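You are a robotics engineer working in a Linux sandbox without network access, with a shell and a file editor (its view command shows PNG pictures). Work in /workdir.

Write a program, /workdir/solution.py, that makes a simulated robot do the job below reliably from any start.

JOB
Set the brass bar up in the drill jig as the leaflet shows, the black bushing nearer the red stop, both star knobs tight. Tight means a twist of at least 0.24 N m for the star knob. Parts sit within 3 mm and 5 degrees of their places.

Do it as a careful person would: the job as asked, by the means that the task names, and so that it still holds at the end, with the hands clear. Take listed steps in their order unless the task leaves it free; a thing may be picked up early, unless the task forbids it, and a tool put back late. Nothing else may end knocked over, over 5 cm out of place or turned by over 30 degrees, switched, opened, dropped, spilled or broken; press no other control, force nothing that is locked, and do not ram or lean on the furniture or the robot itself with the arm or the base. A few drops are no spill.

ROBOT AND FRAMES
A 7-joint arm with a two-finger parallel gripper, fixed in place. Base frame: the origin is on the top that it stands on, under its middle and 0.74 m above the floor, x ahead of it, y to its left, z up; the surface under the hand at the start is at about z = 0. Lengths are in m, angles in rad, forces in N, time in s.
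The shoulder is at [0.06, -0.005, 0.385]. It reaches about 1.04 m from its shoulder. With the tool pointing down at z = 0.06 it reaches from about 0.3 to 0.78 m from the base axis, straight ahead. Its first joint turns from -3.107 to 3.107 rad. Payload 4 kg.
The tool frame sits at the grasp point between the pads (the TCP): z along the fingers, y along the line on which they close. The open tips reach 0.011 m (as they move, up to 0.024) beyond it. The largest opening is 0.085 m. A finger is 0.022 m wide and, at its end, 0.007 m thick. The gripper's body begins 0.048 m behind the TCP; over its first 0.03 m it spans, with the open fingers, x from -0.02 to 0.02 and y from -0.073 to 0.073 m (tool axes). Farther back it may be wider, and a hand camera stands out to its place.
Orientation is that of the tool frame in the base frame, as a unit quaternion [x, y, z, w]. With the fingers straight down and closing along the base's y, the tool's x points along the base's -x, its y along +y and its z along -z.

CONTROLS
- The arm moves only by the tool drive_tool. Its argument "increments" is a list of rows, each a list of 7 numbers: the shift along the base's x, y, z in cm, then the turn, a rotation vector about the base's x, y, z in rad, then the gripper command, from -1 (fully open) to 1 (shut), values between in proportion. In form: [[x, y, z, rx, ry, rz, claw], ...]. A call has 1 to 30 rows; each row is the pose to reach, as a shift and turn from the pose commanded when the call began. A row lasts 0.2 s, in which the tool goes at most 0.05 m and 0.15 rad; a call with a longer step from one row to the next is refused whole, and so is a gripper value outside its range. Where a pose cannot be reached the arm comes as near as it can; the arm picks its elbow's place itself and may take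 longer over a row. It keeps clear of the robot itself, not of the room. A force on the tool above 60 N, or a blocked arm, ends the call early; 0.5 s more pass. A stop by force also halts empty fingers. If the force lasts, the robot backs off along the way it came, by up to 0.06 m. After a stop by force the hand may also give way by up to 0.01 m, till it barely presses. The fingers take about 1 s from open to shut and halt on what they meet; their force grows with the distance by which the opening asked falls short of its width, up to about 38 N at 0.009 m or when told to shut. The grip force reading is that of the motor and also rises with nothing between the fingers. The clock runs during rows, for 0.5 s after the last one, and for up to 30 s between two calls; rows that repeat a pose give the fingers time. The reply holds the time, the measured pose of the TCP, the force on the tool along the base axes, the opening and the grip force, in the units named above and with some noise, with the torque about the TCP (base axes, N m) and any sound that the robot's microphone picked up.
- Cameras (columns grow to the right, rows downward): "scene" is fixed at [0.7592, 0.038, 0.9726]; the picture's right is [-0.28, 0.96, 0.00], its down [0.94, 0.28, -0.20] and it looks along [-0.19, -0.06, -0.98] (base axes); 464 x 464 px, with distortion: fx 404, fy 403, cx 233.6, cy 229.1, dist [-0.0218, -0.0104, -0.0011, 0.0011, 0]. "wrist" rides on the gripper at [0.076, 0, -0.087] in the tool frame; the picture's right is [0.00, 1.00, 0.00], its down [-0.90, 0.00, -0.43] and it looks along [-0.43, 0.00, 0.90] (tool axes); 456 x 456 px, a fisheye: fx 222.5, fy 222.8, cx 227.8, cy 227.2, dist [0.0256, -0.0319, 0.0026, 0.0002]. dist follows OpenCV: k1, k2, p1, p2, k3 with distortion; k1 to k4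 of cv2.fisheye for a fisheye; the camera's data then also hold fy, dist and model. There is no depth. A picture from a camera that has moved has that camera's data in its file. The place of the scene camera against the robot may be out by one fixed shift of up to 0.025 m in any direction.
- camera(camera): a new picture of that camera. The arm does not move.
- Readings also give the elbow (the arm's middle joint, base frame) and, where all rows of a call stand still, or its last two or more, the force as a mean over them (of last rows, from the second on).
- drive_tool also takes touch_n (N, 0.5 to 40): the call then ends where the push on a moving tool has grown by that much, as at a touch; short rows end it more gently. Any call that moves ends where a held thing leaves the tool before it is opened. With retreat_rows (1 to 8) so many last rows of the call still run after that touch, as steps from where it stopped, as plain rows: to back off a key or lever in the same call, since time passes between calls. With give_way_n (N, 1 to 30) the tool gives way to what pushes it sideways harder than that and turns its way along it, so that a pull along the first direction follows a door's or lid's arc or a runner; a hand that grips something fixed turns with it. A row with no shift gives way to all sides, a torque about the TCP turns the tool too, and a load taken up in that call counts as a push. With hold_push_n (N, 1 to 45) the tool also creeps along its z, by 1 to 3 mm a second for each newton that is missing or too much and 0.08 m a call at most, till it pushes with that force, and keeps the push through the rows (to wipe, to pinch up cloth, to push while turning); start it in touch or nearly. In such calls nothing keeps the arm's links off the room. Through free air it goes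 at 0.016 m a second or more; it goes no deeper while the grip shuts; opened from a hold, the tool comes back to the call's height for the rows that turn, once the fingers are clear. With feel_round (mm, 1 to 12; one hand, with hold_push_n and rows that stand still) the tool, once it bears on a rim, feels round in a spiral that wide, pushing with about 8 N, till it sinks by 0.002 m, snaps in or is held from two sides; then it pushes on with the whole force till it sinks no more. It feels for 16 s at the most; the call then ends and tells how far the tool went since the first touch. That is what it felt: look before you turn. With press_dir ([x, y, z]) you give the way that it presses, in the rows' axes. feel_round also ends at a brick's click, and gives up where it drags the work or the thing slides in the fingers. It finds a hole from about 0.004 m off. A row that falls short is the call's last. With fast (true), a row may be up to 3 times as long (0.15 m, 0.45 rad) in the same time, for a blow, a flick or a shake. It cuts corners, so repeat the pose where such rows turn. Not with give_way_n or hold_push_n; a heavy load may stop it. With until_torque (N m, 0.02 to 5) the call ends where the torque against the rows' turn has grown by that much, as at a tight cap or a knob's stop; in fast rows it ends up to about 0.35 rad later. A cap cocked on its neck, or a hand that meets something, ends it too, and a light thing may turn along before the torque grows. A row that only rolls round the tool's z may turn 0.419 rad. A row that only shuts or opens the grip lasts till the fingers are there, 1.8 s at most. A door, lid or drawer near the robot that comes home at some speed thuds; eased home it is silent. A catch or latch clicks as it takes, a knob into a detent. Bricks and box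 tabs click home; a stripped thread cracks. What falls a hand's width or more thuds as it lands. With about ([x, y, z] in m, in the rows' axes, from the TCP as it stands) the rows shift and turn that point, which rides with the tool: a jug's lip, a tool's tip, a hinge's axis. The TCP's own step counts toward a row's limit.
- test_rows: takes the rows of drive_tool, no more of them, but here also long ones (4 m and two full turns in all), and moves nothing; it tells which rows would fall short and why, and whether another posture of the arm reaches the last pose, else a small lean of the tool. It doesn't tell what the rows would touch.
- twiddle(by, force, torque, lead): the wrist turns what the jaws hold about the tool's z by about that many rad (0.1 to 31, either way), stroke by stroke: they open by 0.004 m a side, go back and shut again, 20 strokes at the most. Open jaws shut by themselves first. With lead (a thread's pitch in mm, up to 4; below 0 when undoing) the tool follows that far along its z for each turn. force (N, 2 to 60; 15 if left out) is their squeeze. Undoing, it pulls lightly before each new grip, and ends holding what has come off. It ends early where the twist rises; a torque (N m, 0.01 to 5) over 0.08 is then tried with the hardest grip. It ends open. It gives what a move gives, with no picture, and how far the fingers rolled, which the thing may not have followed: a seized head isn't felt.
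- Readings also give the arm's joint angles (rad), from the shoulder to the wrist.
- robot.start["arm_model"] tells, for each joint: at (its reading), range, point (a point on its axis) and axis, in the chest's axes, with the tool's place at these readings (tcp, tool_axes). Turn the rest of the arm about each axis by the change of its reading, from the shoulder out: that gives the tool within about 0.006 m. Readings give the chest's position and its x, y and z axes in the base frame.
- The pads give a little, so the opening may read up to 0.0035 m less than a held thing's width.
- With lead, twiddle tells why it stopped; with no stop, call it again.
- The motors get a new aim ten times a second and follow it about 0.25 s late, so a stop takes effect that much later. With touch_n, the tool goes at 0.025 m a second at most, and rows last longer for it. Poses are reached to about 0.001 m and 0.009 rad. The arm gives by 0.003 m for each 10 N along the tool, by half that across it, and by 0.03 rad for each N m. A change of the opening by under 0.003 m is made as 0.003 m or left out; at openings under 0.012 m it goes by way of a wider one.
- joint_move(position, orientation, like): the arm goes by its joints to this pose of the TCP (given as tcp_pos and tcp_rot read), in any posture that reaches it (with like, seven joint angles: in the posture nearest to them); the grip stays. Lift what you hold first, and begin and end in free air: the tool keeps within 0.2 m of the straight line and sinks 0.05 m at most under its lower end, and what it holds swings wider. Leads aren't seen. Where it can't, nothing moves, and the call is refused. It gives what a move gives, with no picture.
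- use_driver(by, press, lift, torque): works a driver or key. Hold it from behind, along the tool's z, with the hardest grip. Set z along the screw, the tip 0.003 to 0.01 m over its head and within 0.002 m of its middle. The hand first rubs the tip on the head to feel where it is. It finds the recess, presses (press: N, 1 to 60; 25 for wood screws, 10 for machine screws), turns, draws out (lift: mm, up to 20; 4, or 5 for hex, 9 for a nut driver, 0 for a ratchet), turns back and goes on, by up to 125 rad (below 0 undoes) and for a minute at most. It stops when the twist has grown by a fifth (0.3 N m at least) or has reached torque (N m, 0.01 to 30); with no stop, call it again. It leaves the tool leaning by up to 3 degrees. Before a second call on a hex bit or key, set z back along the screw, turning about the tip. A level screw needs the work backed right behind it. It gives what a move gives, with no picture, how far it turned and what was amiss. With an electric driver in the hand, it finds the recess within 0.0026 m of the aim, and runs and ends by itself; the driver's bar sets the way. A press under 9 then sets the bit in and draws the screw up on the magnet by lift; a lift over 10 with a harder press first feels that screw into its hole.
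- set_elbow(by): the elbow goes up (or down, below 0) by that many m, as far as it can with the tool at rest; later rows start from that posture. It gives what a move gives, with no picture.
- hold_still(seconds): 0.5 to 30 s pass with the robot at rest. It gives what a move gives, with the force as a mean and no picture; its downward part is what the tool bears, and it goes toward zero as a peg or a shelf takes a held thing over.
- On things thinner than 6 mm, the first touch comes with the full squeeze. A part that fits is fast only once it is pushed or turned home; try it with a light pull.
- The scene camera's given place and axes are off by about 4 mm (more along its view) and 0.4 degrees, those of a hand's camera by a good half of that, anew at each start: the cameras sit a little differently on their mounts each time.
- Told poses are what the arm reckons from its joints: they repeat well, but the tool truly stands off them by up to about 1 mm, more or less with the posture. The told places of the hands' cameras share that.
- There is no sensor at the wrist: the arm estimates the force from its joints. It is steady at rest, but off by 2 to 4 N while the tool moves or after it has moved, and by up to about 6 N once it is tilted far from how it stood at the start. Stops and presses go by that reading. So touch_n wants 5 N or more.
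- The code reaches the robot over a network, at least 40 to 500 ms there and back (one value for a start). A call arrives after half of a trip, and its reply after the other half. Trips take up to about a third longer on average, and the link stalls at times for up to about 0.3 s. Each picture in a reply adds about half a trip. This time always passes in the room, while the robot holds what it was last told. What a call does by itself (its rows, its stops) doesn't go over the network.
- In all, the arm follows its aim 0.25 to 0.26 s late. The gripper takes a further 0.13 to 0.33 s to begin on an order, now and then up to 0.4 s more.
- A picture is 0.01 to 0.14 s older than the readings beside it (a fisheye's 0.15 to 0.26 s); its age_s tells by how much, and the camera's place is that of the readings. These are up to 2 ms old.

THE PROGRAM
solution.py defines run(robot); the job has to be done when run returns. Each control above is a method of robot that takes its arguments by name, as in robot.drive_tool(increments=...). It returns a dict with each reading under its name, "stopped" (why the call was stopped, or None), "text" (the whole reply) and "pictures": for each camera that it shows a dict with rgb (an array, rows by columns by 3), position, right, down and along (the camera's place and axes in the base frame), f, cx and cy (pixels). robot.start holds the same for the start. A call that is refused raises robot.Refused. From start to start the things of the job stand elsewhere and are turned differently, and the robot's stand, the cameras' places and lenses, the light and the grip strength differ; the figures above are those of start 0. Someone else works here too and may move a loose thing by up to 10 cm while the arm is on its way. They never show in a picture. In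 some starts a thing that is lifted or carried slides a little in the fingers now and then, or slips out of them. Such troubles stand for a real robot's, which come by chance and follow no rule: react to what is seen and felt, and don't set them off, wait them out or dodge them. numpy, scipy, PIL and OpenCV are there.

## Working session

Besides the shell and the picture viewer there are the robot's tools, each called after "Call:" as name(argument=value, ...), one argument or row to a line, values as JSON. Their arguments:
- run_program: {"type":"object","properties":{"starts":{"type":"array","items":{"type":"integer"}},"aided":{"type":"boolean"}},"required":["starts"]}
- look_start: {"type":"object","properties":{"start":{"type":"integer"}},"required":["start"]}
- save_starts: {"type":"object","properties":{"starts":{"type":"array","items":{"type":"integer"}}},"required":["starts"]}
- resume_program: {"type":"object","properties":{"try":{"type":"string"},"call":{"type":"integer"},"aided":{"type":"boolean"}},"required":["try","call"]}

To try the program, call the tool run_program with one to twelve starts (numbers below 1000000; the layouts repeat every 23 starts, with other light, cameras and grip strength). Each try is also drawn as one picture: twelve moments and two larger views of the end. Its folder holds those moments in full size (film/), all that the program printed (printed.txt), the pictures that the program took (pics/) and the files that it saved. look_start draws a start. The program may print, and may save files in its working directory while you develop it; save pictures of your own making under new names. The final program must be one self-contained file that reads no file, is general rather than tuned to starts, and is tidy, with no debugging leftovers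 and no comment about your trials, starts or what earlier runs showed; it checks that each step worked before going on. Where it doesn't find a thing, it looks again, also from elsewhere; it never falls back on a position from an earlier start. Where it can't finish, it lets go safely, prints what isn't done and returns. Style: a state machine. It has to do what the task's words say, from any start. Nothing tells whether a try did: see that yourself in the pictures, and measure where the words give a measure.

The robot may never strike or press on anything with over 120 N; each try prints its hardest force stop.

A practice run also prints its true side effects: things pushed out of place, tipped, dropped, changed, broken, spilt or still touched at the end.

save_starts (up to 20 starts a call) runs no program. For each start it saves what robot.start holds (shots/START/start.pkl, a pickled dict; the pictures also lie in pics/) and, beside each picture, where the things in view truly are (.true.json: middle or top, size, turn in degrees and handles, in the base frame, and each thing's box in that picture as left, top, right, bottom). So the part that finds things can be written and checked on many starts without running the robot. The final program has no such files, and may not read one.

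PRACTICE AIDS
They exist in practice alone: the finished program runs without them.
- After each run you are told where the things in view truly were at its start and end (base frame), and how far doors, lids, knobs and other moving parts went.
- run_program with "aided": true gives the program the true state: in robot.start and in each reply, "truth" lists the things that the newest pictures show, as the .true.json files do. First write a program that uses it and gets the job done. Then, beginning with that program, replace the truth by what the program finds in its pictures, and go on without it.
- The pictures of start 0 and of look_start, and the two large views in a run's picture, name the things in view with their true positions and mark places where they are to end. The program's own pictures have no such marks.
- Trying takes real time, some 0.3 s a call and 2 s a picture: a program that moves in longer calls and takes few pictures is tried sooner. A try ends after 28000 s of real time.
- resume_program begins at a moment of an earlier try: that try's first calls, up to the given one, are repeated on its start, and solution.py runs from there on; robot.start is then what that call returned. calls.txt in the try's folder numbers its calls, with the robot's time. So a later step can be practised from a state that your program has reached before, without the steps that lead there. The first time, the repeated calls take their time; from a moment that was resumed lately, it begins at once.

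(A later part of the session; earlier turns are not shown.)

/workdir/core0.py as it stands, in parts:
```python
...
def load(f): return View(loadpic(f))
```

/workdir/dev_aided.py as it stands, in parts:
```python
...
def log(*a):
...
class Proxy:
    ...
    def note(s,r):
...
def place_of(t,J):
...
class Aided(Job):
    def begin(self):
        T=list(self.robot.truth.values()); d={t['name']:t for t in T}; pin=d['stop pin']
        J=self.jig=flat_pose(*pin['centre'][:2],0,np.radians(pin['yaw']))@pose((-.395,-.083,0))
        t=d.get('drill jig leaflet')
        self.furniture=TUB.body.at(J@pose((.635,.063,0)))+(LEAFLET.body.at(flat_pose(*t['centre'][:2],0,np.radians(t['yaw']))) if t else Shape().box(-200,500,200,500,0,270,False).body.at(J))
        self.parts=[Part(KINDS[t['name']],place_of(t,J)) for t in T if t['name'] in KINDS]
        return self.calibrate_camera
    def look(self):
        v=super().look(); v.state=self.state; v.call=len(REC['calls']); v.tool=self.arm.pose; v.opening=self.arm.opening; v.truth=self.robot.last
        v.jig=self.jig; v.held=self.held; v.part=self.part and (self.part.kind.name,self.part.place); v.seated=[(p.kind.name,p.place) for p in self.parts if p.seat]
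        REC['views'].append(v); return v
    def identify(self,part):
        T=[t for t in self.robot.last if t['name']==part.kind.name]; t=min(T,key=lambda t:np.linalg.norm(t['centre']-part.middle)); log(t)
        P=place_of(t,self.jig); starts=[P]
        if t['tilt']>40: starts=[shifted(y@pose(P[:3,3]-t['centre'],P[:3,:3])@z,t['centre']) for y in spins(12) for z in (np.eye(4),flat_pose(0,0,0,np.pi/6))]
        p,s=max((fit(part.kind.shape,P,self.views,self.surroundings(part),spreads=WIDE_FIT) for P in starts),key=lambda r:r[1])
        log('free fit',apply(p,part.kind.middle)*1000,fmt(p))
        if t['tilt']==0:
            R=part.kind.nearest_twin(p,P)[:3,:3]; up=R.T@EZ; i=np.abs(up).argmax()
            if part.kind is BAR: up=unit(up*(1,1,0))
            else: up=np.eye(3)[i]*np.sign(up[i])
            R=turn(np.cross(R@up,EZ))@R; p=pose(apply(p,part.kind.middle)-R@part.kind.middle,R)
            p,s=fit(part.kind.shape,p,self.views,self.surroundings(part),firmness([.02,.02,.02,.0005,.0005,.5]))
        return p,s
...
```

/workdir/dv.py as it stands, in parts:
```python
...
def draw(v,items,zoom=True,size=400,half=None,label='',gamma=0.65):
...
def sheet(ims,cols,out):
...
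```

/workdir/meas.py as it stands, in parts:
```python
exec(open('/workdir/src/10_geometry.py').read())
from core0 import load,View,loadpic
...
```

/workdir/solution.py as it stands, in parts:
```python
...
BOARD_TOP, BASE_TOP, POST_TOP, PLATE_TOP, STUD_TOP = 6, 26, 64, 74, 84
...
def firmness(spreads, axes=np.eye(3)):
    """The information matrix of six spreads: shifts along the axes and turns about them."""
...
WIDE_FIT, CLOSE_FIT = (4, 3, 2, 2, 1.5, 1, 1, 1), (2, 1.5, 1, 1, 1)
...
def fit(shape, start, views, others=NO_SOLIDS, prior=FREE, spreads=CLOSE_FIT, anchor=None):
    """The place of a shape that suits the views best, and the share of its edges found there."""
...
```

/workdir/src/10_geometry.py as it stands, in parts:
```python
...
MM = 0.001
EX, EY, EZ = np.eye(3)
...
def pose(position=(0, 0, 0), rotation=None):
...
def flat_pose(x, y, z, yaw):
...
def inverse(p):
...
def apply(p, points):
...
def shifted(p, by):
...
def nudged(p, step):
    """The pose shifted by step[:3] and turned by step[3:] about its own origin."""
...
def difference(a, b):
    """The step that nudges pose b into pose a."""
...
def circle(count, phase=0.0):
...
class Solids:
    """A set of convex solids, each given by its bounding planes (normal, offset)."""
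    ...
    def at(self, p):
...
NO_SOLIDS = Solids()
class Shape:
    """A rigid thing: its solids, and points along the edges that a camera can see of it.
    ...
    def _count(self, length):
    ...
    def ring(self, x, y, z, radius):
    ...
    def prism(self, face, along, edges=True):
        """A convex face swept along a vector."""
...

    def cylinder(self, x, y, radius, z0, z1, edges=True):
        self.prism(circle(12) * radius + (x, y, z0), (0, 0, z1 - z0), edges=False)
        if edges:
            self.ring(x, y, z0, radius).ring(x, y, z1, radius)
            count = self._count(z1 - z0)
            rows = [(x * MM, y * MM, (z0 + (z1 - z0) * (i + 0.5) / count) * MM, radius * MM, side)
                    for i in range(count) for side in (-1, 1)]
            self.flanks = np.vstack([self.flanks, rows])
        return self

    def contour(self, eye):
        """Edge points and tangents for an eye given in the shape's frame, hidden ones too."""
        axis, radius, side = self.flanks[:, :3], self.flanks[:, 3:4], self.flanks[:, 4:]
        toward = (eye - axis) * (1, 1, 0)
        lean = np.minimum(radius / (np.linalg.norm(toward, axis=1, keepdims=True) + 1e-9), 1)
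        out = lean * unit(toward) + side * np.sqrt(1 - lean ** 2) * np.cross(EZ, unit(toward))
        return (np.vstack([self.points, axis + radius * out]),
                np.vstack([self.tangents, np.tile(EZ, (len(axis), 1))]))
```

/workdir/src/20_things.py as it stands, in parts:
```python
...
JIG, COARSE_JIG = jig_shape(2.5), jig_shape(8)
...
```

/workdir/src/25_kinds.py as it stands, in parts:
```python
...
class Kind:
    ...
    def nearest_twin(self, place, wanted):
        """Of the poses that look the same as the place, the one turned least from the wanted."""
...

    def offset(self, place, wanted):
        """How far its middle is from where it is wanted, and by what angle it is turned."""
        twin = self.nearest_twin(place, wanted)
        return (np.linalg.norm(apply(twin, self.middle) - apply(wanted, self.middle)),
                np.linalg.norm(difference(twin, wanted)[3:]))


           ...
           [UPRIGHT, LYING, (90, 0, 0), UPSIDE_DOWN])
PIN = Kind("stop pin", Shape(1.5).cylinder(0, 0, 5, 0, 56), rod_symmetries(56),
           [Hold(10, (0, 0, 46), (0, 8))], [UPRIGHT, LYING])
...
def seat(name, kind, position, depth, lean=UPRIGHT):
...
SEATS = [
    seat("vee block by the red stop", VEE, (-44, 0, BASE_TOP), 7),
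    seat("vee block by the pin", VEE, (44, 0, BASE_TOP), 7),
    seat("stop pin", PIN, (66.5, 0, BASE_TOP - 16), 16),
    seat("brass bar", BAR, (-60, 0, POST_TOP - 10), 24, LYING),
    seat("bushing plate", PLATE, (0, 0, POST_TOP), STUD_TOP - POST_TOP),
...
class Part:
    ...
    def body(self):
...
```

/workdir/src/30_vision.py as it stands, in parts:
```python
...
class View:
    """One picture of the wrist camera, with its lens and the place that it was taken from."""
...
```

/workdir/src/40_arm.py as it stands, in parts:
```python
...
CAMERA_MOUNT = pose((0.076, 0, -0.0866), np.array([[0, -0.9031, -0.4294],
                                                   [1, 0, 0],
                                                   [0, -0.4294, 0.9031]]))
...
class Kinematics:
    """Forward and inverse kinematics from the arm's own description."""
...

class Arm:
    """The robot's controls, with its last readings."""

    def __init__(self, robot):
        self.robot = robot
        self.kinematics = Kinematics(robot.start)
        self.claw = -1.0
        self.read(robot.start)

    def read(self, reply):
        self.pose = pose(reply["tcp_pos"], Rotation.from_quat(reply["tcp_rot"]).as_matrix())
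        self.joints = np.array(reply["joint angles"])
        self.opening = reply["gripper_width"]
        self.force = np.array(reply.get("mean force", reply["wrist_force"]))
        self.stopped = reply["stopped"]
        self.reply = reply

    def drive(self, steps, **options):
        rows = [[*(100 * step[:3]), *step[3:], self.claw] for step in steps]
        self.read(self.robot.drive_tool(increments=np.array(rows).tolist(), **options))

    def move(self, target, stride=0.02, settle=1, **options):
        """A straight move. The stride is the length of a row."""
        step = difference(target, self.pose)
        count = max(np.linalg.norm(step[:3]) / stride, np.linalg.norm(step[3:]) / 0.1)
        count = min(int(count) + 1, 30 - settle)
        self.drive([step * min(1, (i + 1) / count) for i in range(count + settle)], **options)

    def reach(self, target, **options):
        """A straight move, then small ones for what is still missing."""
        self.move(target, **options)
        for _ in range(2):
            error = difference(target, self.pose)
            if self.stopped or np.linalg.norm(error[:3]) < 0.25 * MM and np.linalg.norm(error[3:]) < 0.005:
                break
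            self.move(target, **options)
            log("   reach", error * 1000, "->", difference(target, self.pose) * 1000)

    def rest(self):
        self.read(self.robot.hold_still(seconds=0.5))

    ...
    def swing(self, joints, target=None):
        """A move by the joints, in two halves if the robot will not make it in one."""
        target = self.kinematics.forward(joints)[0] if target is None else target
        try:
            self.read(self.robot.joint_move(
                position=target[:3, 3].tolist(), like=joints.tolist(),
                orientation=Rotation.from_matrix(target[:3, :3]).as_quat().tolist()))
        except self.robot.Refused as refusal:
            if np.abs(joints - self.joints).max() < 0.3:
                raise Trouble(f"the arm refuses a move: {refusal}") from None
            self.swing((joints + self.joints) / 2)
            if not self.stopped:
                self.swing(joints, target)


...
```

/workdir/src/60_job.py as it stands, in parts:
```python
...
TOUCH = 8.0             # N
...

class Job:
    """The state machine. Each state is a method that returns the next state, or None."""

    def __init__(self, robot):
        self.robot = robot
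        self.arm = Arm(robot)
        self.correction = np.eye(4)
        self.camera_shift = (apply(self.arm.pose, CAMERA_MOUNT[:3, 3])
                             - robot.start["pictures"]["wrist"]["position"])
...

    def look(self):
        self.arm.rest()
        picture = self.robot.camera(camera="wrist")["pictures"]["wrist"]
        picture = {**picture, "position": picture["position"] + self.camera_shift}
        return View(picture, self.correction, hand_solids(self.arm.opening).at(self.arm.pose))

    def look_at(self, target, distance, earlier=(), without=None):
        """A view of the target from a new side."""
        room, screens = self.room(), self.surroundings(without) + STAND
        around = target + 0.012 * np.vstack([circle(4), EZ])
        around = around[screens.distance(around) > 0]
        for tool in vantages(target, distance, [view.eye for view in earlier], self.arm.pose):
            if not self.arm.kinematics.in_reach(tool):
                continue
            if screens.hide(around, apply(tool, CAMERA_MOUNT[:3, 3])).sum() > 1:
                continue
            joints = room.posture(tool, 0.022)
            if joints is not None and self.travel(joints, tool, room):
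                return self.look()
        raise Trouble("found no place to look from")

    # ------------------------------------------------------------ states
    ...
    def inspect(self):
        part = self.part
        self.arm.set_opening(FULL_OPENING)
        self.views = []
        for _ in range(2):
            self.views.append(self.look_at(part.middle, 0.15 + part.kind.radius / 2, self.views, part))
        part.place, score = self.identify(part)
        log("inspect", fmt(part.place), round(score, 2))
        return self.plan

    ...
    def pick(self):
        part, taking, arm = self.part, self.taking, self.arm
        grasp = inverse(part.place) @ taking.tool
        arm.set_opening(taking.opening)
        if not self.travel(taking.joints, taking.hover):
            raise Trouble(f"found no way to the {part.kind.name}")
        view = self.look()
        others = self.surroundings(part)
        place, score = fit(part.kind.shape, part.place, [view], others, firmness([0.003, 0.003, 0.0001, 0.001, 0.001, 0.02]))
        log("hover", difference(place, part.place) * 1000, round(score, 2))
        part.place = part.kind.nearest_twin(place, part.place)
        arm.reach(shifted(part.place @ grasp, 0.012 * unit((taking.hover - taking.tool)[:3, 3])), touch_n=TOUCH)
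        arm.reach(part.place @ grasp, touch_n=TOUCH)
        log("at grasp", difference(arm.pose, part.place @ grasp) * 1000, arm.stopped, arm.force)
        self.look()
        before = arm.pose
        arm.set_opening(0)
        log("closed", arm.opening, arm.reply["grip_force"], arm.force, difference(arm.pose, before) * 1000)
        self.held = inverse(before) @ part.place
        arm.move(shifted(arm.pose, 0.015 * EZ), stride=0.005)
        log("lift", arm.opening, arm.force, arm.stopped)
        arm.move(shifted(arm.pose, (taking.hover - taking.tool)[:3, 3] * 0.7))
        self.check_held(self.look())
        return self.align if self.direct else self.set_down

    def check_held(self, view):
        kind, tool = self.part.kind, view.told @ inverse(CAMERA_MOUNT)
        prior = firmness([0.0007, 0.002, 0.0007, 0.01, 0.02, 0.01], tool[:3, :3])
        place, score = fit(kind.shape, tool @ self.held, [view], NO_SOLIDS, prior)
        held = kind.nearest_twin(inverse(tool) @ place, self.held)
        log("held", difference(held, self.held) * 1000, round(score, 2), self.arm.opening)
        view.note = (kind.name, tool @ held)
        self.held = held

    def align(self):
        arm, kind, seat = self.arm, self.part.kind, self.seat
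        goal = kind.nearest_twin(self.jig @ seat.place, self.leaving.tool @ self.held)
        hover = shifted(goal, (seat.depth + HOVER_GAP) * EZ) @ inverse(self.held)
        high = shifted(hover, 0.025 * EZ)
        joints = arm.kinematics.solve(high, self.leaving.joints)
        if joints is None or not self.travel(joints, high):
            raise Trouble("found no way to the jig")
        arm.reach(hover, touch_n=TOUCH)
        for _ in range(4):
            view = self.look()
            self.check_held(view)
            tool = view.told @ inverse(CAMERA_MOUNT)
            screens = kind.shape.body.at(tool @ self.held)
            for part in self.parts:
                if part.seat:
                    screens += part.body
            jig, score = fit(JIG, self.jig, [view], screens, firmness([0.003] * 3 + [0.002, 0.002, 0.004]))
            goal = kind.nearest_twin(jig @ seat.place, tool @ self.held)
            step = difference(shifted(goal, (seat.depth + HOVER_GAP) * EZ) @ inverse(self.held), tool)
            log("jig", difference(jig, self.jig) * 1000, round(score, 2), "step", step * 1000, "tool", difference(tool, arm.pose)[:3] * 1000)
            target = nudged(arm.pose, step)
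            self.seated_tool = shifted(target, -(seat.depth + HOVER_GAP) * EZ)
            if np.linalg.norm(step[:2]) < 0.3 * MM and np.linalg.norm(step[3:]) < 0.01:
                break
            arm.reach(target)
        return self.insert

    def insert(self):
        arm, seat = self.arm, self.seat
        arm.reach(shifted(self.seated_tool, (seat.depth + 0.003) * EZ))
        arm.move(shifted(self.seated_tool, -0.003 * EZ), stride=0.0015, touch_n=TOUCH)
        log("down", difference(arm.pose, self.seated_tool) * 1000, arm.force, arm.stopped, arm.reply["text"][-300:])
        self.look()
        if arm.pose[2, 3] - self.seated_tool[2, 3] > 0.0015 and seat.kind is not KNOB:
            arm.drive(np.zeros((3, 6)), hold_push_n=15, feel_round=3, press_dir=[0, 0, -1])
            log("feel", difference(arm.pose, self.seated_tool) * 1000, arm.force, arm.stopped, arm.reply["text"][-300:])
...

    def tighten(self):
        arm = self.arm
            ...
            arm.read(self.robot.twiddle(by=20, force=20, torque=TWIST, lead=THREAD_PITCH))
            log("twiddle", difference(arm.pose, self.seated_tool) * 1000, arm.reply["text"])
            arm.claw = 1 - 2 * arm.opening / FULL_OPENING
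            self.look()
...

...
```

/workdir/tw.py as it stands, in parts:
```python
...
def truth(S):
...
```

```bash
cd /workdir; cut -c1-330 runs/009_start0/log.txt
```

```text
12|18 calibration [ 0.1 -1.1 -1.1] [-0.3 -0.1 -0.1] [439.8 -44.6  -0.4] [-0.   0.2 45. ]
12|18 == vee block by the red stop
22|38 {'name': 'vee block', 'centre': [0.296, -0.045, 0.021], 'size': [0.024, 0.044, 0.03], 'yaw': -23.0, 'tilt': 0, 'foot_top_z': [0.006, 0.036]}
22|38 free fit [295.3 -45.3  19.7] [295.3 -45.2   4.7] [  0.4   0.1 -22.7]
22|38 inspect [295.2 -45.4   4.7] [  0.    0.  -22.6] 0.37
22|38 plan 0.28 direct True open 0.062 grip [ 3.3  0.  31.6] [  -0. -170.   -0.]
26|47 hover [-0.  -0.2  0.   0.   0.  -4.7] 0.33
28|50    reach [-0.8 -0.3 -0.1 -1.3  1.3 -1.3] -> [ 0.2  0.3 -0.2 -0.6  1.   6.9]
29|51    reach [ 0.2  0.3 -0.2 -0.6  1.   6.9] -> [ 0.3 -0.1  0.9  1.2 -7.5  0.5]
31|53    reach [ 0.2 -0.5 -0.4 -0.9  3.2 -1.3] -> [-0.   0.6 -0.4 -0.9  3.2 -1.3]
32|54    reach [-0.   0.6 -0.4 -0.9  3.2 -1.3] -> [-0.2  0.1  0.1  1.4 -5.6 -1.4]
32|54 at grasp [ 0.2 -0.1 -0.1 -1.4  5.6  1.4] None [ 0.  -0.6 -1.2]
35|58 closed 0.0441 37.3 [ 0.4 -0.4 -0.9] [ 0.4  0.2  0.  -0.4 -2.  -0. ]
36|59 lift 0.0441 [-0.9 -0.5 -3.6] None
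39|62 held [ 0.8  0.4 -0.   1.  13.2 -1.6] 0.42 0.0441
44|71    reach [-0.3  0.2 -0.1  3.   1.7 -0.5] -> [-0.  -0.7  0.  -7.1 -0.1  1. ]
45|72    reach [-0.  -0.7  0.  -7.1 -0.1  1. ] -> [-0.4  0.3  0.3  2.3 -7.1  0.1]
47|73 held [  0.    0.   -0.1   0.3 -25.9  -0.1] 0.54 0.0441
47|73 jig [ 0.8  0.1  0.2  0.4 -0.  -1.8] 0.53 step [  0.5  -0.   -0.1  23.8 -27.3   0.1] tool [-1.  -0.1  0.2]
49|76    reach [ 0.3 -0.2 -0.6  5.5  6.5  0.7] -> [-0.2  0.7  0.5 -2.   3.3 -0.6]
50|77    reach [-0.2  0.7  0.5 -2.   3.3 -0.6] -> [ 0.3 -0.4 -0.1 -0.7 -4.7  1.7]
52|78 held [-0.   0.  -0.1 -0.3 -4.8 -0.6] 0.55 0.0441
52|78 jig [ 0.7  0.1  0.4  0.3  0.  -1.7] 0.53 step [ 0.  -0.5 -0.1  2.7 -9.3 -0.3] tool [-0.8 -0.1  0.3]
54|80    reach [ 0.1 -0.5  0.4  1.4 -1.3 -2.6] -> [-0.2  0.4 -0.2  1.4 -1.3 -2.6]
55|81    reach [-0.2  0.4 -0.2  1.4 -1.3 -2.6] -> [-0.1  0.4 -0.1  1.4 -1.3 -2.6]
57|82 held [ 0.   0.  -0.  -0.8 -0.8  0.1] 0.55 0.0441
57|82 jig [ 0.7  0.2  0.5  0.2 -0.1 -1.3] 0.52 step [-0.1  0.5 -0.4  1.2 -1.1 -0.2] tool [-0.8 -0.2  0.6]
59|85    reach [-0.2 -0.7 -0.3 -6.3  2.5  6.3] -> [ 0.8  0.7  0.5  2.5  5.7 -3.3]
60|86    reach [ 0.8  0.7  0.5  2.5  5.7 -3.3] -> [-0.2  0.4  0.1 -4.5 -7.6  4.9]
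62|87 held [-0.   0.   0.  -0.4  0.1 -0.3] 0.55 0.0441
62|87 jig [ 0.5 -0.1  0.4  0.1  0.1 -1.6] 0.51 step [-0.2  0.2  0.2 -2.3 -5.6  4.3] tool [-1.2 -0.3  0.4]
64|89    reach [ 0.3 -1.  -0.3 -0.4 -0.7 -0.5] -> [-0.4  0.5  0.5 -0.4 -0.7 -0.5]
65|90    reach [-0.4  0.5  0.5 -0.4 -0.7 -0.5] -> [-0.1 -0.5 -0.2 -0.4 -0.7 -0.5]
66|93 down [-0.4 -0.9 -0.7 -2.9  3.6  0.5] [-0.1 -0.7 -2.1] stopped in row 10: the force on the tool changed by as much as was asked; the commanded pose now lies on the row's line, as far along as the tool got  a turn about the tool's z of: [5.061, -3.316]
chest position: [-0.0, -0.0003, 0.3848]
chest axes: [[1.0, 0.0, 0.0], [0.0, 1.0, 0.0], [0.0, 0.0, 1.0]]
stopped in row 10: the force on the tool changed by as much as was asked; the commanded pose now lies on the row's line, as far along as the tool got
72|99 seated [ 0.3 -0.8 -0.7 -0.3  0.3 -0.2] 0.52
72|99 == vee block by the pin
80|112 {'name': 'vee block', 'centre': [0.323, -0.179, 0.02], 'size': [0.024, 0.044, 0.03], 'yaw': 122.0, 'tilt': 12, 'foot_top_z': [0.0, 0.039]}
80|112 free fit [ 323.1 -179.3   18.5] [ 325.2 -177.3    3.8] [ -3.8 -12.9 121.8]
80|112 inspect [ 325.2 -177.3    3.8] [ -3.8 -12.9 121.8] 0.34
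80|112 plan 0.29 direct True open 0.062 grip [ 0.   0.  31.9] [  0. 180.   0.]
84|118 hover [-0.4  0.2  0.   0.  -0.  -3.2] 0.32
86|121    reach [-0.1 -0.4 -0.2 -5.6 -2.7 -2.5] -> [-0.6  0.4 -0.4  1.7  2.1  0.1]
87|122    reach [-0.6  0.4 -0.4  1.7  2.1  0.1] -> [ 0.9 -0.5  0.6  0.7  0.4 -0.1]
89|125    reach [-0.4  0.4  0.1  3.5  1.3 -1.6] -> [ 0.1 -0.2  0.1 -5.6 -2.9 -0.7]
90|126    reach [ 0.1 -0.2  0.1 -5.6 -2.9 -0.7] -> [-0.3  0.4 -0.1  3.5  1.2  0.2]
90|126 at grasp [ 0.3 -0.4  0.1 -3.5 -1.2 -0.2] None [-0.8 -0.4 -0.7]
93|129 closed 0.0441 36.9 [-0.7 -0.3 -0.6] [0.1 0.  0.1 0.  0.  0. ]
94|130 lift 0.0441 [-0.7 -0.3 -3.1] None
97|133 held [ 0.   0.4  0.2 -0.1  5.9  0.2] 0.49 0.0441
102|146    reach [ 0.  -0.  -0.1 -5.  -2.   1. ] -> [ 0.  -0.  -0.7  4.3  1.8  1. ]
103|147    reach [ 0.  -0.  -0.7  4.3  1.8  1. ] -> [-0.1 -0.   0.4 -5.  -2.  -1.6]
105|148 held [ -0.2   0.    0.1   0.5 -19.4  -1. ] 0.42 0.0441
105|148 jig [ 0.5 -0.2  0.4 -0.2 -0.1 -0.5] 0.71 step [  1.   -0.3   0.4  10.9 -18.   -0.7] tool [-1.1 -0.4  0.2]
107|151    reach [ 0.   0.5  0.2  4.  -1.4 -0.6] -> [ 0.4 -0.4 -0.6 -7.2  4.8 -0.7]
108|152    reach [ 0.4 -0.4 -0.6 -7.2  4.8 -0.7] -> [-0.5  0.6  0.5  6.3 -6.9 -0.6]
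110|153 held [-0.1 -0.   0.1 -0.2 -3.9 -0.1] 0.43 0.0441
110|153 jig [ 0.7 -0.   0.6  0.1  0.1 -0.1] 0.74 step [-0.3  0.5  0.5 10.2 -8.3  0.1] tool [-0.9 -0.1  0.4]
112|155    reach [ 0.1 -0.5  0.2 -1.  -2.1 -2.5] -> [-0.1  0.5 -0.3 -4.1  5.2  0.1]
113|156    reach [-0.1  0.5 -0.3 -4.1  5.2  0.1] -> [ 0.1 -0.6  0.5 -0.3 -4.   0.1]
115|157 held [-0.  -0.   0.  -0.1 -1.1  0.3] 0.44 0.0441
115|157 jig [ 0.6 -0.2  0.5 -0.5 -0.  -1.2] 0.69 step [-0.  -0.5  0.3 -0.4 -3.1 -0.9] tool [-0.7 -0.4  0.6]
117|160    reach [-0.5  0.4 -0.3 -0.4 -3.1 -0.9] -> [-0.3 -0.1 -0.3  2.9  4.7  5.5]
118|161    reach [-0.3 -0.1 -0.3  2.9  4.7  5.5] -> [ 0.7  0.4  0.5  2.9  4.7 -3.4]
120|162 held [-0.  -0.  -0.   0.3 -0.2  0.5] 0.42 0.0441
120|162 jig [ 0.5  0.1  0.3  0.2 -0.5 -0.5] 0.71 step [ 0.8  0.2  0.6  3.2  1.8 -1.3] tool [-1.1 -0.   0.2]
122|164    reach [-0.4  0.2  0.2 -6.  -2.  -1.4] -> [ 0.3 -0.6 -0.2  3.2  1.8 -1.3]
123|165    reach [ 0.3 -0.6 -0.2  3.2  1.8 -1.3] -> [ 0.3 -0.6 -0.1  3.2  1.8 -1.3]
125|167    reach [ 0.   0.8 -0.2 -6.1 -2.   7.5] -> [-0.1 -0.6  0.5  2.1 -0.8 -1.3]
126|168    reach [-0.1 -0.6  0.5  2.1 -0.8 -1.3] -> [-0.3  0.5 -0.2  2.1 -0.8 -1.3]
127|171 down [ 0.5  0.2 -0.7 -1.8  5.2  1.4] [-1.   0.5  3.5] None er_width: 0.0441
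grip_force: 37.0
joint angles: [-0.058, 0.84, -0.019, 1.988, 0.012, 0.305, 0.822]
elbow: [0.373, -0.0229, 0.6661]
joints allow a turn about the tool's z of: [5.061, -3.316]
chest position: [-0.0, -0.0003, 0.3848]
chest axes: [[1.0, 0.0, 0.0001], [0.0, 1.0, 0.0], [-0.0001, 0.0, 1.0]]
133|178 seated [ 1.3  0.1 -0.7 -0.2  0.2 -2.5] 0.43
133|178 == stop pin
143|193 {'name': 'stop pin', 'centre': [0.661, 0.294, 0.034], 'size': [0.01, 0.01, 0.056], 'yaw': 45.0, 'tilt': 0, 'foot_top_z': [0.006, 0.062]}
143|193 free fit [660.7 294.   31.8] [660.7 294.1   3.8] [ 0.3 -0.1 45. ]
143|193 inspect [660.7 293.9   3.8] [ 0.  0. 45.] 0.38
143|193 plan 0.38 direct True open 0.027999999999999997 grip [ 0.   0.  66.7] [  0. 180.   0.]
149|204 hover [-0.3 -0.4  0.   0.   0.  -0. ] 0.32
152|208    reach [-0.1  0.3  0.2  2.9  4.9 -4.7] -> [-0.4  0.1 -0.4 -1.9 -0.5 -0.3]
153|210    reach [-0.4  0.1 -0.4 -1.9 -0.5 -0.3] -> [ 0.8 -0.5  0.5 -1.9 -0.5  1.6]
153|210 at grasp [-0.8  0.5 -0.5  1.9  0.5 -1.6] None [-1.5 -0.1 -1.6]
156|213 closed 0.0101 37.6 [-1.4 -0.2 -1.5] [ 0.  -0.1  0.  -1.9 -0.5 -0. ]
157|215 lift 0.0101 [-0.8  0.9 -1.9] None
160|217 held [  0.   -0.4   0.2  -1.1 -13.9   0. ] 0.35 0.0101
164|225    reach [ 0.3 -0.3  0.   0.2 -1.   1.4] -> [-0.6 -0.7  0.   0.2 -1.   1.4]
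165|226    reach [-0.6 -0.7  0.   0.2 -1.   1.4] -> [ 0.1  0.7 -0.2  0.2 -1.   1.4]
167|227 held [-0.1  0.   0.  -1.5 -3.4 -0. ] 0.29 0.0101
167|227 jig [ 0.4 -0.2  0.5 -0.3 -1.3  1.1] 0.55 step [ 0.9  0.2  0.4  0.  -8.2  0. ] tool [-0.7  0.4 -0.1]
169|230    reach [-0.2  0.1 -0.2 -3.1 -0.4 -8.2] -> [-0.1  0.1 -0.  -3.2 -0.4 -0. ]
171|231 held [ 0.  -0.1  0.   3.   0.9  0.1] 0.31 0.0101
171|231 jig [ 0.4 -0.1  0.3 -0.5 -1.1  0.6] 0.55 step [ 0.1  0.1 -0.4 -3.8  3.4 -0. ] tool [-0.9  0.6  0.1]
173|233    reach [ 0.7 -0.5  0.5  5.9  5.9  0. ] -> [ 0.2  0.5 -0.4 -0.5 -4.4  0.1]
174|234    reach [ 0.2  0.5 -0.4 -0.5 -4.4  0.1] -> [-0.5 -0.3  0.3 -1.9  2.7  0. ]
175|236 down [ 0.6  0.  13.8  3.8 -3.4  0. ] [ 0.2  0.8 -1. ] stopped in row 7: the force on the tool changed by as much as was asked; the commanded pose now lies on the row's line, as far along as the tool got w a turn about the tool's z of: [3.316, -4.887]
chest position: [-0.0, -0.0003, 0.3848]
chest axes: [[1.0, 0.0, 0.0], [0.0, 1.0, 0.0], [0.0, 0.0, 1.0]]
stopped in row 7: the force on the tool changed by as much as was asked; the commanded pose now lies on the row's line, as far along as the tool got
178|245 feel [ -2.1   2.   -0.2  -2.6 -13.8 -11.5] [-0.1  0.4  6.4] stopped in row 3: it sank and bears again, or is held from two sides; the commanded pose is now the measured one of: [3.316, -5.061]
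the tool went since the first touch: [-0.0028, 0.0022, -0.0141]
chest position: [-0.0, -0.0003, 0.3848]
chest axes: [[1.0, 0.0, 0.0], [0.0, 1.0, 0.0], [0.0, 0.0, 1.0]]
stopped in row 3: it sank and bears again, or is held from two sides; the commanded pose is now the measured one
182|250 seated [ 0.8  0.1 -0.2 -0.1  0.   0. ] 0.27
182|250 == brass bar
191|271 {'name': 'brass bar', 'centre': [0.402, 0.206, 0.01], 'size': [0.12, 0.02, 0.02], 'yaw': -159.0, 'tilt': 0, 'foot_top_z': [0.0, 0.02]}
191|271 free fit [401.6 205.9  10.3] [457.1 228.6   8. ] [ 112.8   22.1 -117.1]
191|271 inspect [457.4 228.5   8.5] [ 115.7   21.8 -115.7] 0.6
191|271 Traceback (most recent call last):
  File "solution.py", line 1312, in run
    while state: job.state=state.__name__; state=state()
                                                 ~~~~~^^
  File "solution.py", line 1140, in plan
    raise Trouble(f"found no way to take the {part.kind.name}")
<run_path>.Trouble: found no way to take the brass bar
```

```bash
cd /workdir; cat > t7.py <<'EOF'
from dv import *
d=pickle.load(open('runs/009_start0/data.pkl','rb'))
P=lambda r: pose(r['tcp_pos'],Rotation.from_quat(r['tcp_rot']).as_matrix())
cmd=None;q0=None
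for i,(n,k,r) in enumerate(d['calls'][:128],1):
    if n=='joint_move': cmd=pose(k['position'],Rotation.from_quat(k['orientation']).as_matrix())
    if n=='drive_tool': st=np.array(k['increments'][-1][:6]); st[:3]/=100; cmd=nudged(cmd,st)
    if 'tcp_pos' in r:
        q=np.array(r['joint angles'])
        if i>=99: print(i,n[:5],(st*1000).round(1) if n=='drive_tool' else '','err',(difference(P(r),cmd)*1000).round(1),'dq',((q-q0)*1000).round().astype(int))
        q0=q
        if r['stopped']: cmd=P(r)
print(d['calls'][65][2]['text'])
EOF
python t7.py
```

```text
99 joint  err [-0.1 -0.2 -0.4  4.6 -2.5 -1. ] dq [ 1079   -94   396  -349  -248   406 -1868]
100 joint  err [-0.3  0.1 -0.4 -4.3 -1.8  1.6] dq [  14  157    7   31    8 -188  -15]
101 drive [  0.3  -0.1 -24.6   4.3   1.8  -1.6] err [-0.4  0.2 -0.3  0.7  0.2  0.6] dq [-14  60 -10  -1   0 -54   7]
102 drive [ 0.  -0.  -0.1 -5.  -2.   1. ] err [-0.4  0.2  0.4 -3.6 -1.7 -0.4] dq [12 -2 10  3  2 -4 -9]
103 drive [ 0.  -0.  -0.7  4.3  1.8  1. ] err [-0.3  0.2 -0.1  1.4  0.3  1.2] dq [-14   3 -10  -5  -2   4   9]
104 hold_  err [-0.2  0.3  0.1 -0.5 -0.5 -1.4] dq [2 0 0 2 0 0 0]
106 drive [  1.   -0.3   0.4  10.9 -18.   -0.7] err [-0.2 -0.2 -0.1 -4.4  0.9 -0.8] dq [-12  -3  -7  12   0 -26   5]
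107 drive [ 0.   0.5  0.2  4.  -1.4 -0.6] err [-0.7  0.1  0.4  2.8 -3.9 -0.1] dq [-16  -4 -16   7  -3  -9  10]
108 drive [ 0.4 -0.4 -0.6 -7.2  4.8 -0.7] err [-0.2 -0.5 -0.1 -3.5  3.1  0.5] dq [ 19   6  18 -12   3  17 -12]
109 hold_  err [-0.3 -0.4 -0.  -2.7  1.2  0.5] dq [0 0 0 0 0 0 0]
111 drive [-0.3  0.5  0.5 10.2 -8.3  0.1] err [-0.3  0.1 -0.3 -1.7  3.3  3. ] dq [-16  -2 -16   7  -3 -10   9]
112 drive [ 0.1 -0.5  0.2 -1.  -2.1 -2.5] err [-0.2 -0.3  0.   2.4 -1.9  2.9] dq [ -8  -4  -3   7   0 -12   5]
113 drive [-0.1  0.5 -0.3 -4.1  5.2  0.1] err [-0.2  0.3 -0.5  2.7  2.1  2.8] dq [ 8  4  5 -7  0 12 -5]
114 hold_  err [-0.3  0.3 -0.5  2.7  2.1  2.8] dq [0 0 0 0 0 0 0]
116 drive [-0.  -0.5  0.3 -0.4 -3.1 -0.9] err [ 0.2 -0.1 -0.2  3.1  5.2  3.7] dq [-3  0 -2 -2  2  2  2]
117 drive [-0.5  0.4 -0.3 -0.4 -3.1 -0.9] err [ 0.5  0.   0.1  0.2  0.5 -1.8] dq [  7  -4   5   7  -2 -13  -9]
118 drive [-0.3 -0.1 -0.3  2.9  4.7  5.5] err [-0.1 -0.4 -0.4 -2.7 -4.2  1.6] dq [-2  2 -1  3  3 -3  7]
119 hold_  err [-0.  -0.4 -0.3 -2.7 -4.2  1.6] dq [0 0 0 0 0 0 0]
121 drive [ 0.8  0.2  0.6  3.2  1.8 -1.3] err [ 0.3 -0.6 -0.4  3.4 -2.2  3. ] dq [-14   2 -11  -7  -1   9   7]
122 drive [-0.4  0.2  0.2 -6.  -2.  -1.4] err [ 0.  -0.  -0.2  0.2 -4.   4.3] dq [16 -4 11  6  1 -6 -9]
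123 drive [ 0.3 -0.6 -0.2  3.2  1.8 -1.3] err [-0.3  0.5 -0.  -3.  -5.9  5.6] dq [0 0 0 0 0 0 0]
124 drive [ 0.3 -0.6 -5.1  3.2  1.8 -1.3] err [-0.3 -0.3  0.2  3.  -3.9 -1.9] dq [-16  14  -9  -6  -5  -5   4]
125 drive [ 0.   0.8 -0.2 -6.1 -2.   7.5] err [-0.2  0.3 -0.2  1.  -3.1 -0.6] dq [16  0  9  4  5 -7 -4]
126 drive [-0.1 -0.6  0.5  2.1 -0.8 -1.3] err [ 0.1 -0.3  0.  -1.2 -2.3  0.8] dq [-4  0  0 -2  2  2  0]
127 drive [ -0.3   0.5 -13.2   2.1  -0.8  -1.3] err [ 0.5 -0.1  2.4 -3.   2.9  2.1] dq [  0  27  -2  -5   0 -18   0]
128 hold_  err [ 0.5 -0.1  2.4 -3.   2.9  2.1] dq [0 0 0 0 0 0 0]
time: 92.9
tcp_pos: [0.4107, -0.0752, 0.0566]
tcp_rot: [0.921, 0.382, -0.075, 0.033]
wrist_force: [-0.1, -0.7, -2.1]
ft_torque: [0.07, 0.06, -0.06]
gripper_width: 0.0441
grip_force: 37.2
joint angles: [-0.024, 0.834, 0.11, 2.066, 0.143, 0.347, 0.752]
elbow: [0.372, -0.0129, 0.667]
joints allow a turn about the tool's z of: [5.061, -3.316]
chest position: [-0.0, -0.0003, 0.3848]
chest axes: [[1.0, 0.0, 0.0], [0.0, 1.0, 0.0], [0.0, 0.0, 1.0]]
stopped in row 10: the force on the tool changed by as much as was asked; the commanded pose now lies on the row's line, as far along as the tool got
```

```bash
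cd /workdir; cat >> dv.py <<'EOF'
KINDS={s.kind.name:s.kind for s in SEATS}
def loadrun(path):
    d=pickle.load(open(path+'/data.pkl','rb')); V=[]
    for e in d['views']:
        v=View.__new__(View); v.__dict__.update(e); v.image=v.image.astype(np.float32); v.hand=Solids(v.hand); V.append(v)
    d['views']=V; return d
EOF
cat > t8.py <<'EOF'
from dv import *
d=loadrun(sys.argv[1]); ims=[]; V=d['views']
for i,v in enumerate(V):
    print(i,v.call,v.state,end='; ')
for i in map(int,sys.argv[2:]):
    v=V[abs(i)]; k=KINDS[v.part[0]]
    P=v.note[1] if hasattr(v,'note') else [w for w in V[abs(i):] if w.state=='pick'][0].part[1] if v.state=='inspect' else v.part[1]
    ims.append(draw(v,[(k.shape,P,NO_SOLIDS)]+([(JIG,v.jig,k.shape.body.at(P))] if i<0 else []),zoom=i>0,size=480,label=f'{i} {v.state}'))
sheet(ims,4,'v/a.png')
EOF
python t8.py runs/009_start0 4 6 8 -9 26 27 28 29 30 31 -31 34
```

```text
0 3 calibrate_camera; 1 6 calibrate_camera; 2 9 calibrate_camera; 3 12 calibrate_camera; 4 18 inspect; 5 22 inspect; 6 26 pick; 7 34 pick; 8 39 pick; 9 47 align; 10 52 align; 11 57 align; 12 62 align; 13 68 insert; 14 72 release; 15 77 inspect; 16 80 inspect; 17 84 pick; 18 92 pick; 19 97 pick; 20 105 align; 21 110 align; 22 115 align; 23 120 align; 24 129 insert; 25 133 release; 26 138 inspect; 27 143 inspect; 28 149 pick; 29 155 pick; 30 160 pick; 31 167 align; 32 171 align; 33 177 insert; 34 182 release; 35 188 inspect; 36 191 inspect; 
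```

View /workdir/v/a.png

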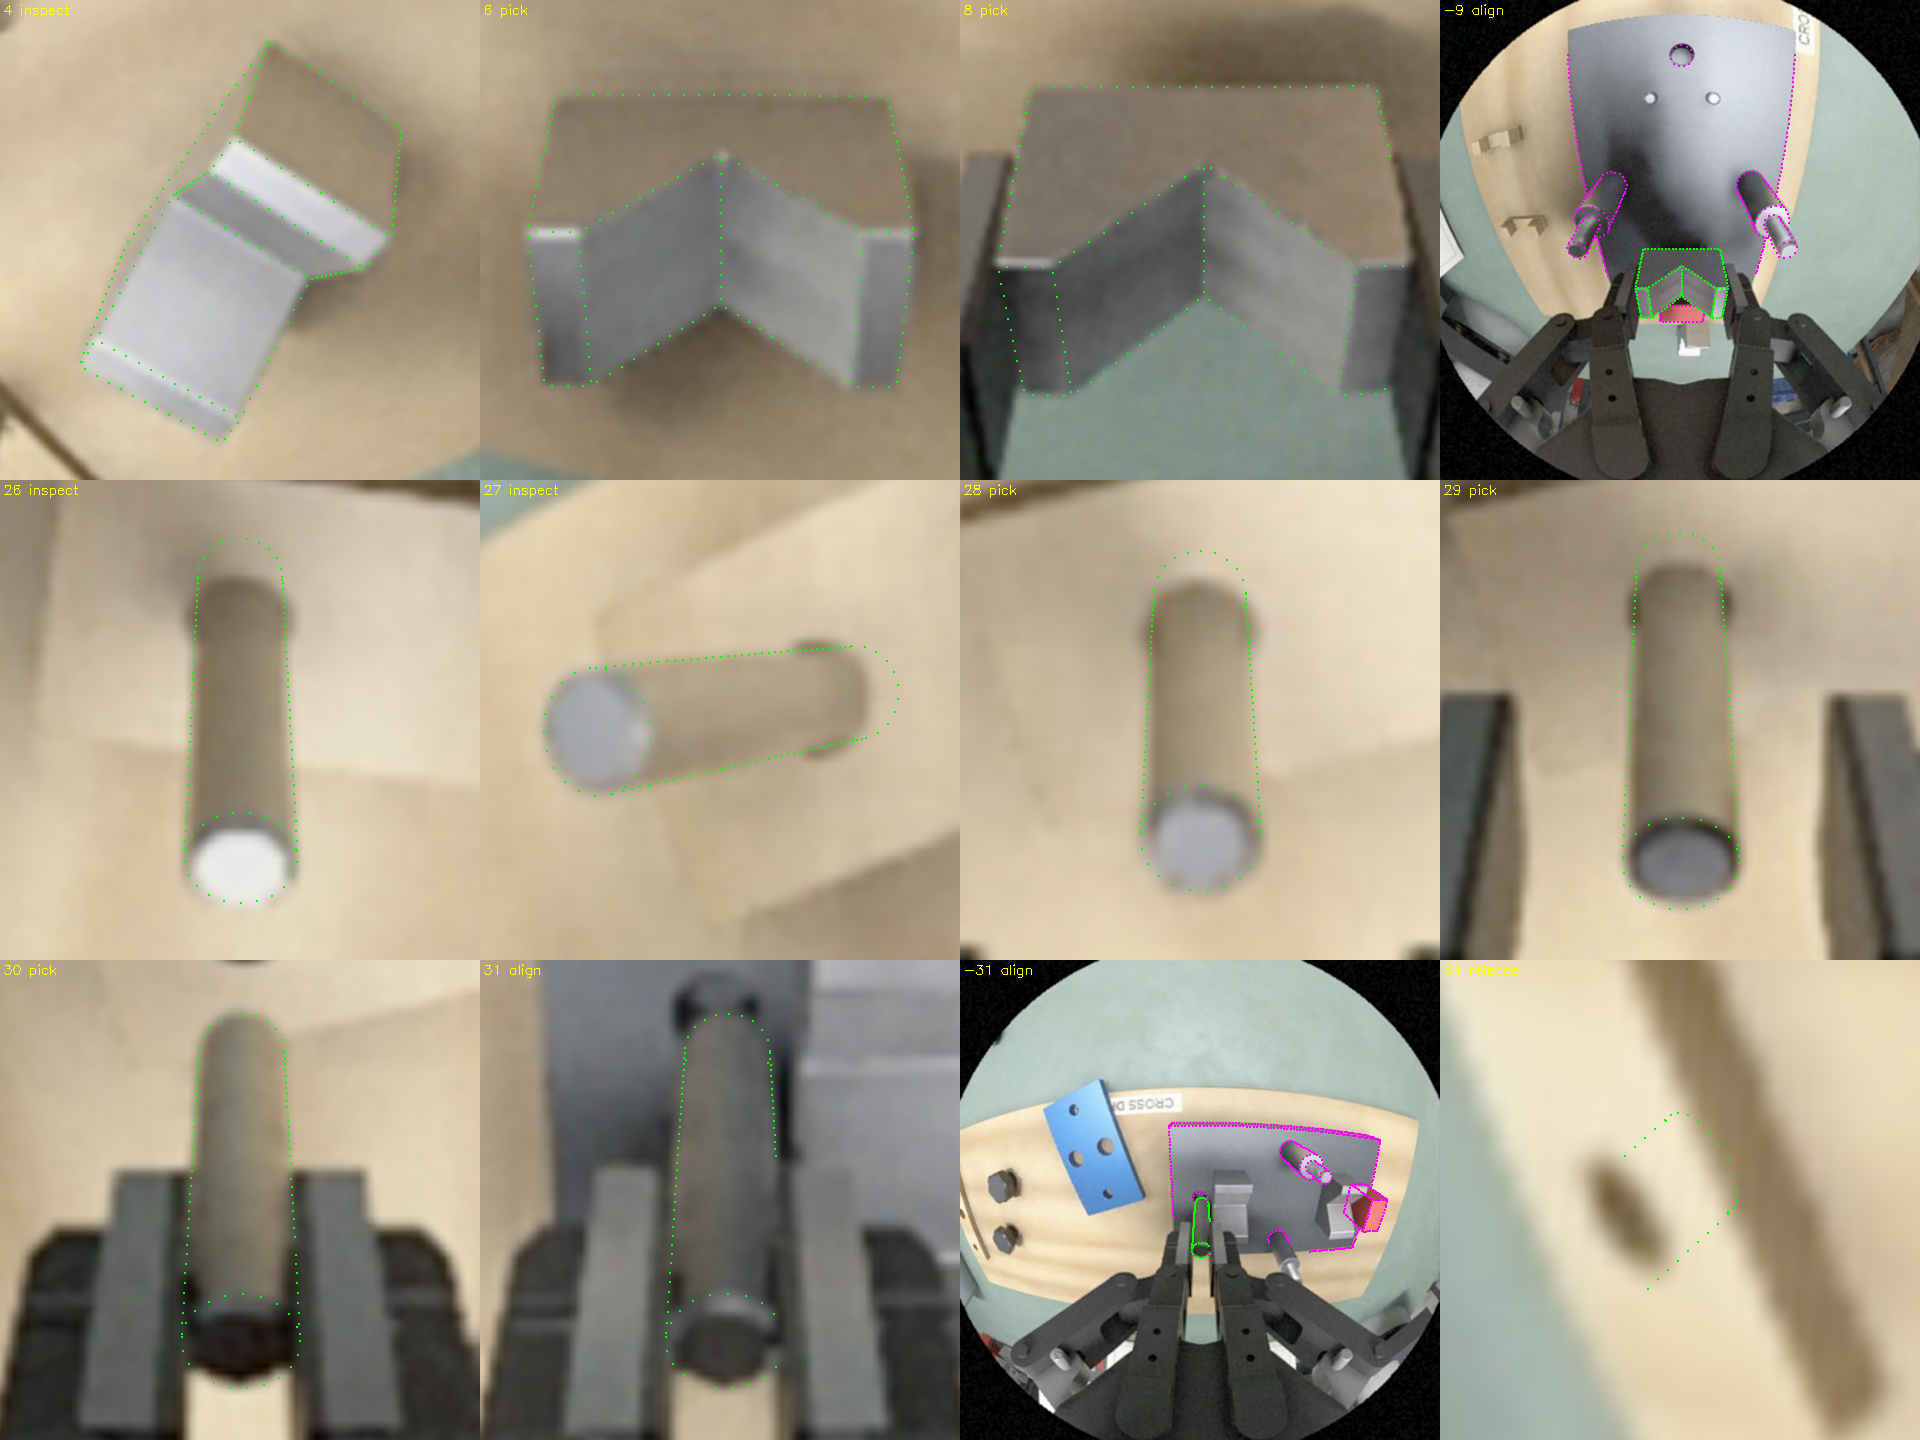

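```bash
cd /workdir; python - <<'EOF'
s=open('src/40_arm.py').read()
a=s.index("class Arm:"); b=s.index("    def rest(self)")
s=s[:a]+'''class Arm:
    """The robot's controls, with its last readings and the pose last asked of it."""

    def __init__(self, robot):
        self.robot = robot
        self.kinematics = Kinematics(robot.start)
        self.claw = -1.0
        self.read(robot.start)

    def read(self, reply, aim=None):
        self.pose = pose(reply["tcp_pos"], Rotation.from_quat(reply["tcp_rot"]).as_matrix())
        self.joints = np.array(reply["joint angles"])
        self.opening = reply["gripper_width"]
        self.force = np.array(reply.get("mean force", reply["wrist_force"]))
        self.stopped = reply["stopped"]
        self.reply = reply
        lost = aim is None or self.stopped or np.linalg.norm((aim - self.pose)[:3, 3]) > 0.008
        self.aim = self.pose if lost else aim

    def drive(self, steps, **options):
        rows = [[*(100 * step[:3]), *step[3:], self.claw] for step in steps]
        reply = self.robot.drive_tool(increments=np.array(rows).tolist(), **options)
        self.read(reply, nudged(self.aim, steps[-1]))

    def move(self, target, stride=0.02, **options):
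        """A straight move. The stride is the length of a row."""
        step = difference(target, self.aim)
        count = max(np.linalg.norm(step[:3]) / stride, np.linalg.norm(step[3:]) / 0.1)
        count = min(int(count) + 1, 29)
        self.drive([step * min(1, (i + 1) / count) for i in range(count + 1)], **options)

'''+s[b:]
s=s.replace("self.read(self.robot.hold_still(seconds=0.5))","self.read(self.robot.hold_still(seconds=0.5), self.aim)")
s=s.replace("orientation=Rotation.from_matrix(target[:3, :3]).as_quat().tolist()))\n","orientation=Rotation.from_matrix(target[:3, :3]).as_quat().tolist()), target)\n")
open('src/40_arm.py','w').write(s)

s=open('src/10_geometry.py').read()
a=s.index("    def cylinder(self"); b=s.index("    def contour(")
s=s[:a]+'''    def cylinder(self, x, y, radius, z0, z1, edges=True, chamfers=(0, 0)):
        self.prism(circle(12) * radius + (x, y, z0), (0, 0, z1 - z0), edges=False)
        if edges:
            self.ring(x, y, z0, radius - chamfers[0]).ring(x, y, z1, radius - chamfers[1])
            z0, z1 = z0 + chamfers[0], z1 - chamfers[1]
            count = self._count(z1 - z0)
            rows = [(x * MM, y * MM, (z0 + (z1 - z0) * (i + 0.5) / count) * MM, radius * MM, side)
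                    for i in range(count) for side in (-1, 1)]
            self.flanks = np.vstack([self.flanks, rows])
        return self

'''+s[b:]
s=s.replace('''    def cylinder(self, x, y, radius, z0, z1, edges=True, chamfers=(0, 0)):
        self.prism(circle(12) * radius + (x, y, z0), (0, 0, z1 - z0), edges=False)
        if edges:
            self.ring(x, y, z0, radius - chamfers[0]).ring(x, y, z1, radius - chamfers[1])
            z0, z1 = z0 + chamfers[0], z1 - chamfers[1]
''','''    def cylinder(self, x, y, radius, z0, z1, edges=True):
        self.prism(circle(12) * radius + (x, y, z0), (0, 0, z1 - z0), edges=False)
        if edges:
            self.ring(x, y, z0, radius).ring(x, y, z1, radius)
''')
open('src/10_geometry.py','w').write(s)

s=open('src/25_kinds.py').read()
s=s.replace("Shape(1.5).cylinder(0, 0, 5, 0, 56)","Shape(1.5).cylinder(0, 0, 4.85, 0.6, 55.4)")
s=s.replace("(66.5, 0, BASE_TOP - 16), 16)","(66.5, 0, BASE_TOP - 14), 14)")
s=s.replace('''    def offset(self''','''    def squared_up(self, place):
        """The same place, with a round part spun so that its y axis is level."""
        if not self.is_round or abs(place[2, 2]) > 0.999:
            return place
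        return place @ flat_pose(0, 0, 0, np.arctan2(place[2, 1], place[2, 0]))

    def offset(self''')
open('src/25_kinds.py','w').write(s)

s=open('src/60_job.py').read()
s=s.replace("        log(\"inspect\"","        part.place = part.kind.squared_up(part.place)\n        log(\"inspect\"")
a=s.index("        arm.reach(shifted(part.place @ grasp, 0.012"); b=s.index("        log(\"at grasp\"")
s=s[:a]+"        arm.move(part.place @ grasp, touch_n=TOUCH)\n"+s[b:]
s=s.replace('''        self.look()
        before = arm.pose
''','''        before = self.look().told @ inverse(CAMERA_MOUNT)
''')
s=s.replace("arm.move(shifted(arm.pose,","arm.move(shifted(arm.aim,")
s=s.replace("        self.held = inverse(before) @ part.place\n","        self.held = self.taken = inverse(before) @ part.place\n")
s=s.replace('''        prior = firmness([0.0007, 0.002, 0.0007, 0.01, 0.02, 0.01], tool[:3, :3])
        place, score = fit(kind.shape, tool @ self.held, [view], NO_SOLIDS, prior)
        held = kind.nearest_twin(inverse(tool) @ place, self.held)
        log("held", difference(held, self.held) * 1000, round(score, 2), self.arm.opening)
''','''        prior = firmness([0.0002, 0.001, 0.0002, 0.004, 0.003, 0.004], tool[:3, :3])
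        place, score = fit(kind.shape, tool @ self.held, [view], NO_SOLIDS, prior, anchor=tool @ self.taken)
        held = kind.nearest_twin(inverse(tool) @ place, self.held)
        free, fs = fit(kind.shape, place, [view], NO_SOLIDS, firmness([0.003, 0.003, 0.003, 0.01, 0.1, 0.01], tool[:3, :3]), WIDE_FIT)
        log("held", difference(held, self.taken) * 1000, round(score, 2), "free", difference(inverse(tool) @ free, self.taken) * 1000, round(fs, 2), self.arm.opening)
''')
s=s.replace("arm.reach(hover, touch_n=TOUCH)\n        for _ in range(4):","arm.move(hover, touch_n=TOUCH)\n        for _ in range(3):")
s=s.replace("np.linalg.norm(step[:2]) < 0.3 * MM and np.linalg.norm(step[3:]) < 0.01:","np.linalg.norm(step[:2]) < 1.5 * MM and np.linalg.norm(step[3:]) < 0.02:")
s=s.replace("            arm.reach(target)\n","            arm.move(target)\n")
s=s.replace('''        arm.reach(shifted(self.seated_tool, (seat.depth + 0.003) * EZ))
''','''        arm.move(shifted(self.seated_tool, (seat.depth + 0.004) * EZ))
''')
s=s.replace(', arm.stopped, arm.reply["text"][-300:])',', str(arm.stopped)[:70])')
s=s.replace('arm.reply["text"])','arm.opening, arm.reply["ft_torque"], arm.reply["text"].split("chest axes")[-1][45:], {k: v for k, v in arm.reply.items() if k not in robot_keys})')
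s=s.replace("class Job:","robot_keys = ('truth', 'text', 'pictures', 'tcp_pos', 'tcp_rot', 'elbow', 'chest axes', 'chest position', 'joint angles', 'stopped')\nclass Job:")
open('src/60_job.py','w').write(s)

s=open('dev_aided.py').read()
s=s.replace('''        t=d.get('drill jig leaflet')
        self.furniture=''','''        self.parts=[Part(KINDS[t['name']],place_of(t,J)) for t in T if t['name'] in KINDS]
        self.furn()
        for x,y in((0,.05),(.38,.03)): self.look_at(apply(J,(x,y,0)),0.42)
        return self.calibrate_camera
    def furn(self):
        J=self.jig; t={t['name']:t for t in self.robot.truth.values()}.get('drill jig leaflet')
        self.furniture=''')
s=s.replace('''        self.parts=[Part(KINDS[t['name']],place_of(t,J)) for t in T if t['name'] in KINDS]
        return self.calibrate_camera
    def look(''','''    def look(''')
s=s.replace("REC['views'].append(v); return v","REC['views'].append(v); self.furn(); return v")
s=s.replace("    def identify(self,part):\n","    def identify(self,part):\n        part.place=part.place\n")
open('dev_aided.py','w').write(s)
EOF
cat src/[0-9]*.py dev_aided.py > solution.py; python -c "import solution"
```

```text
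(no output)
```

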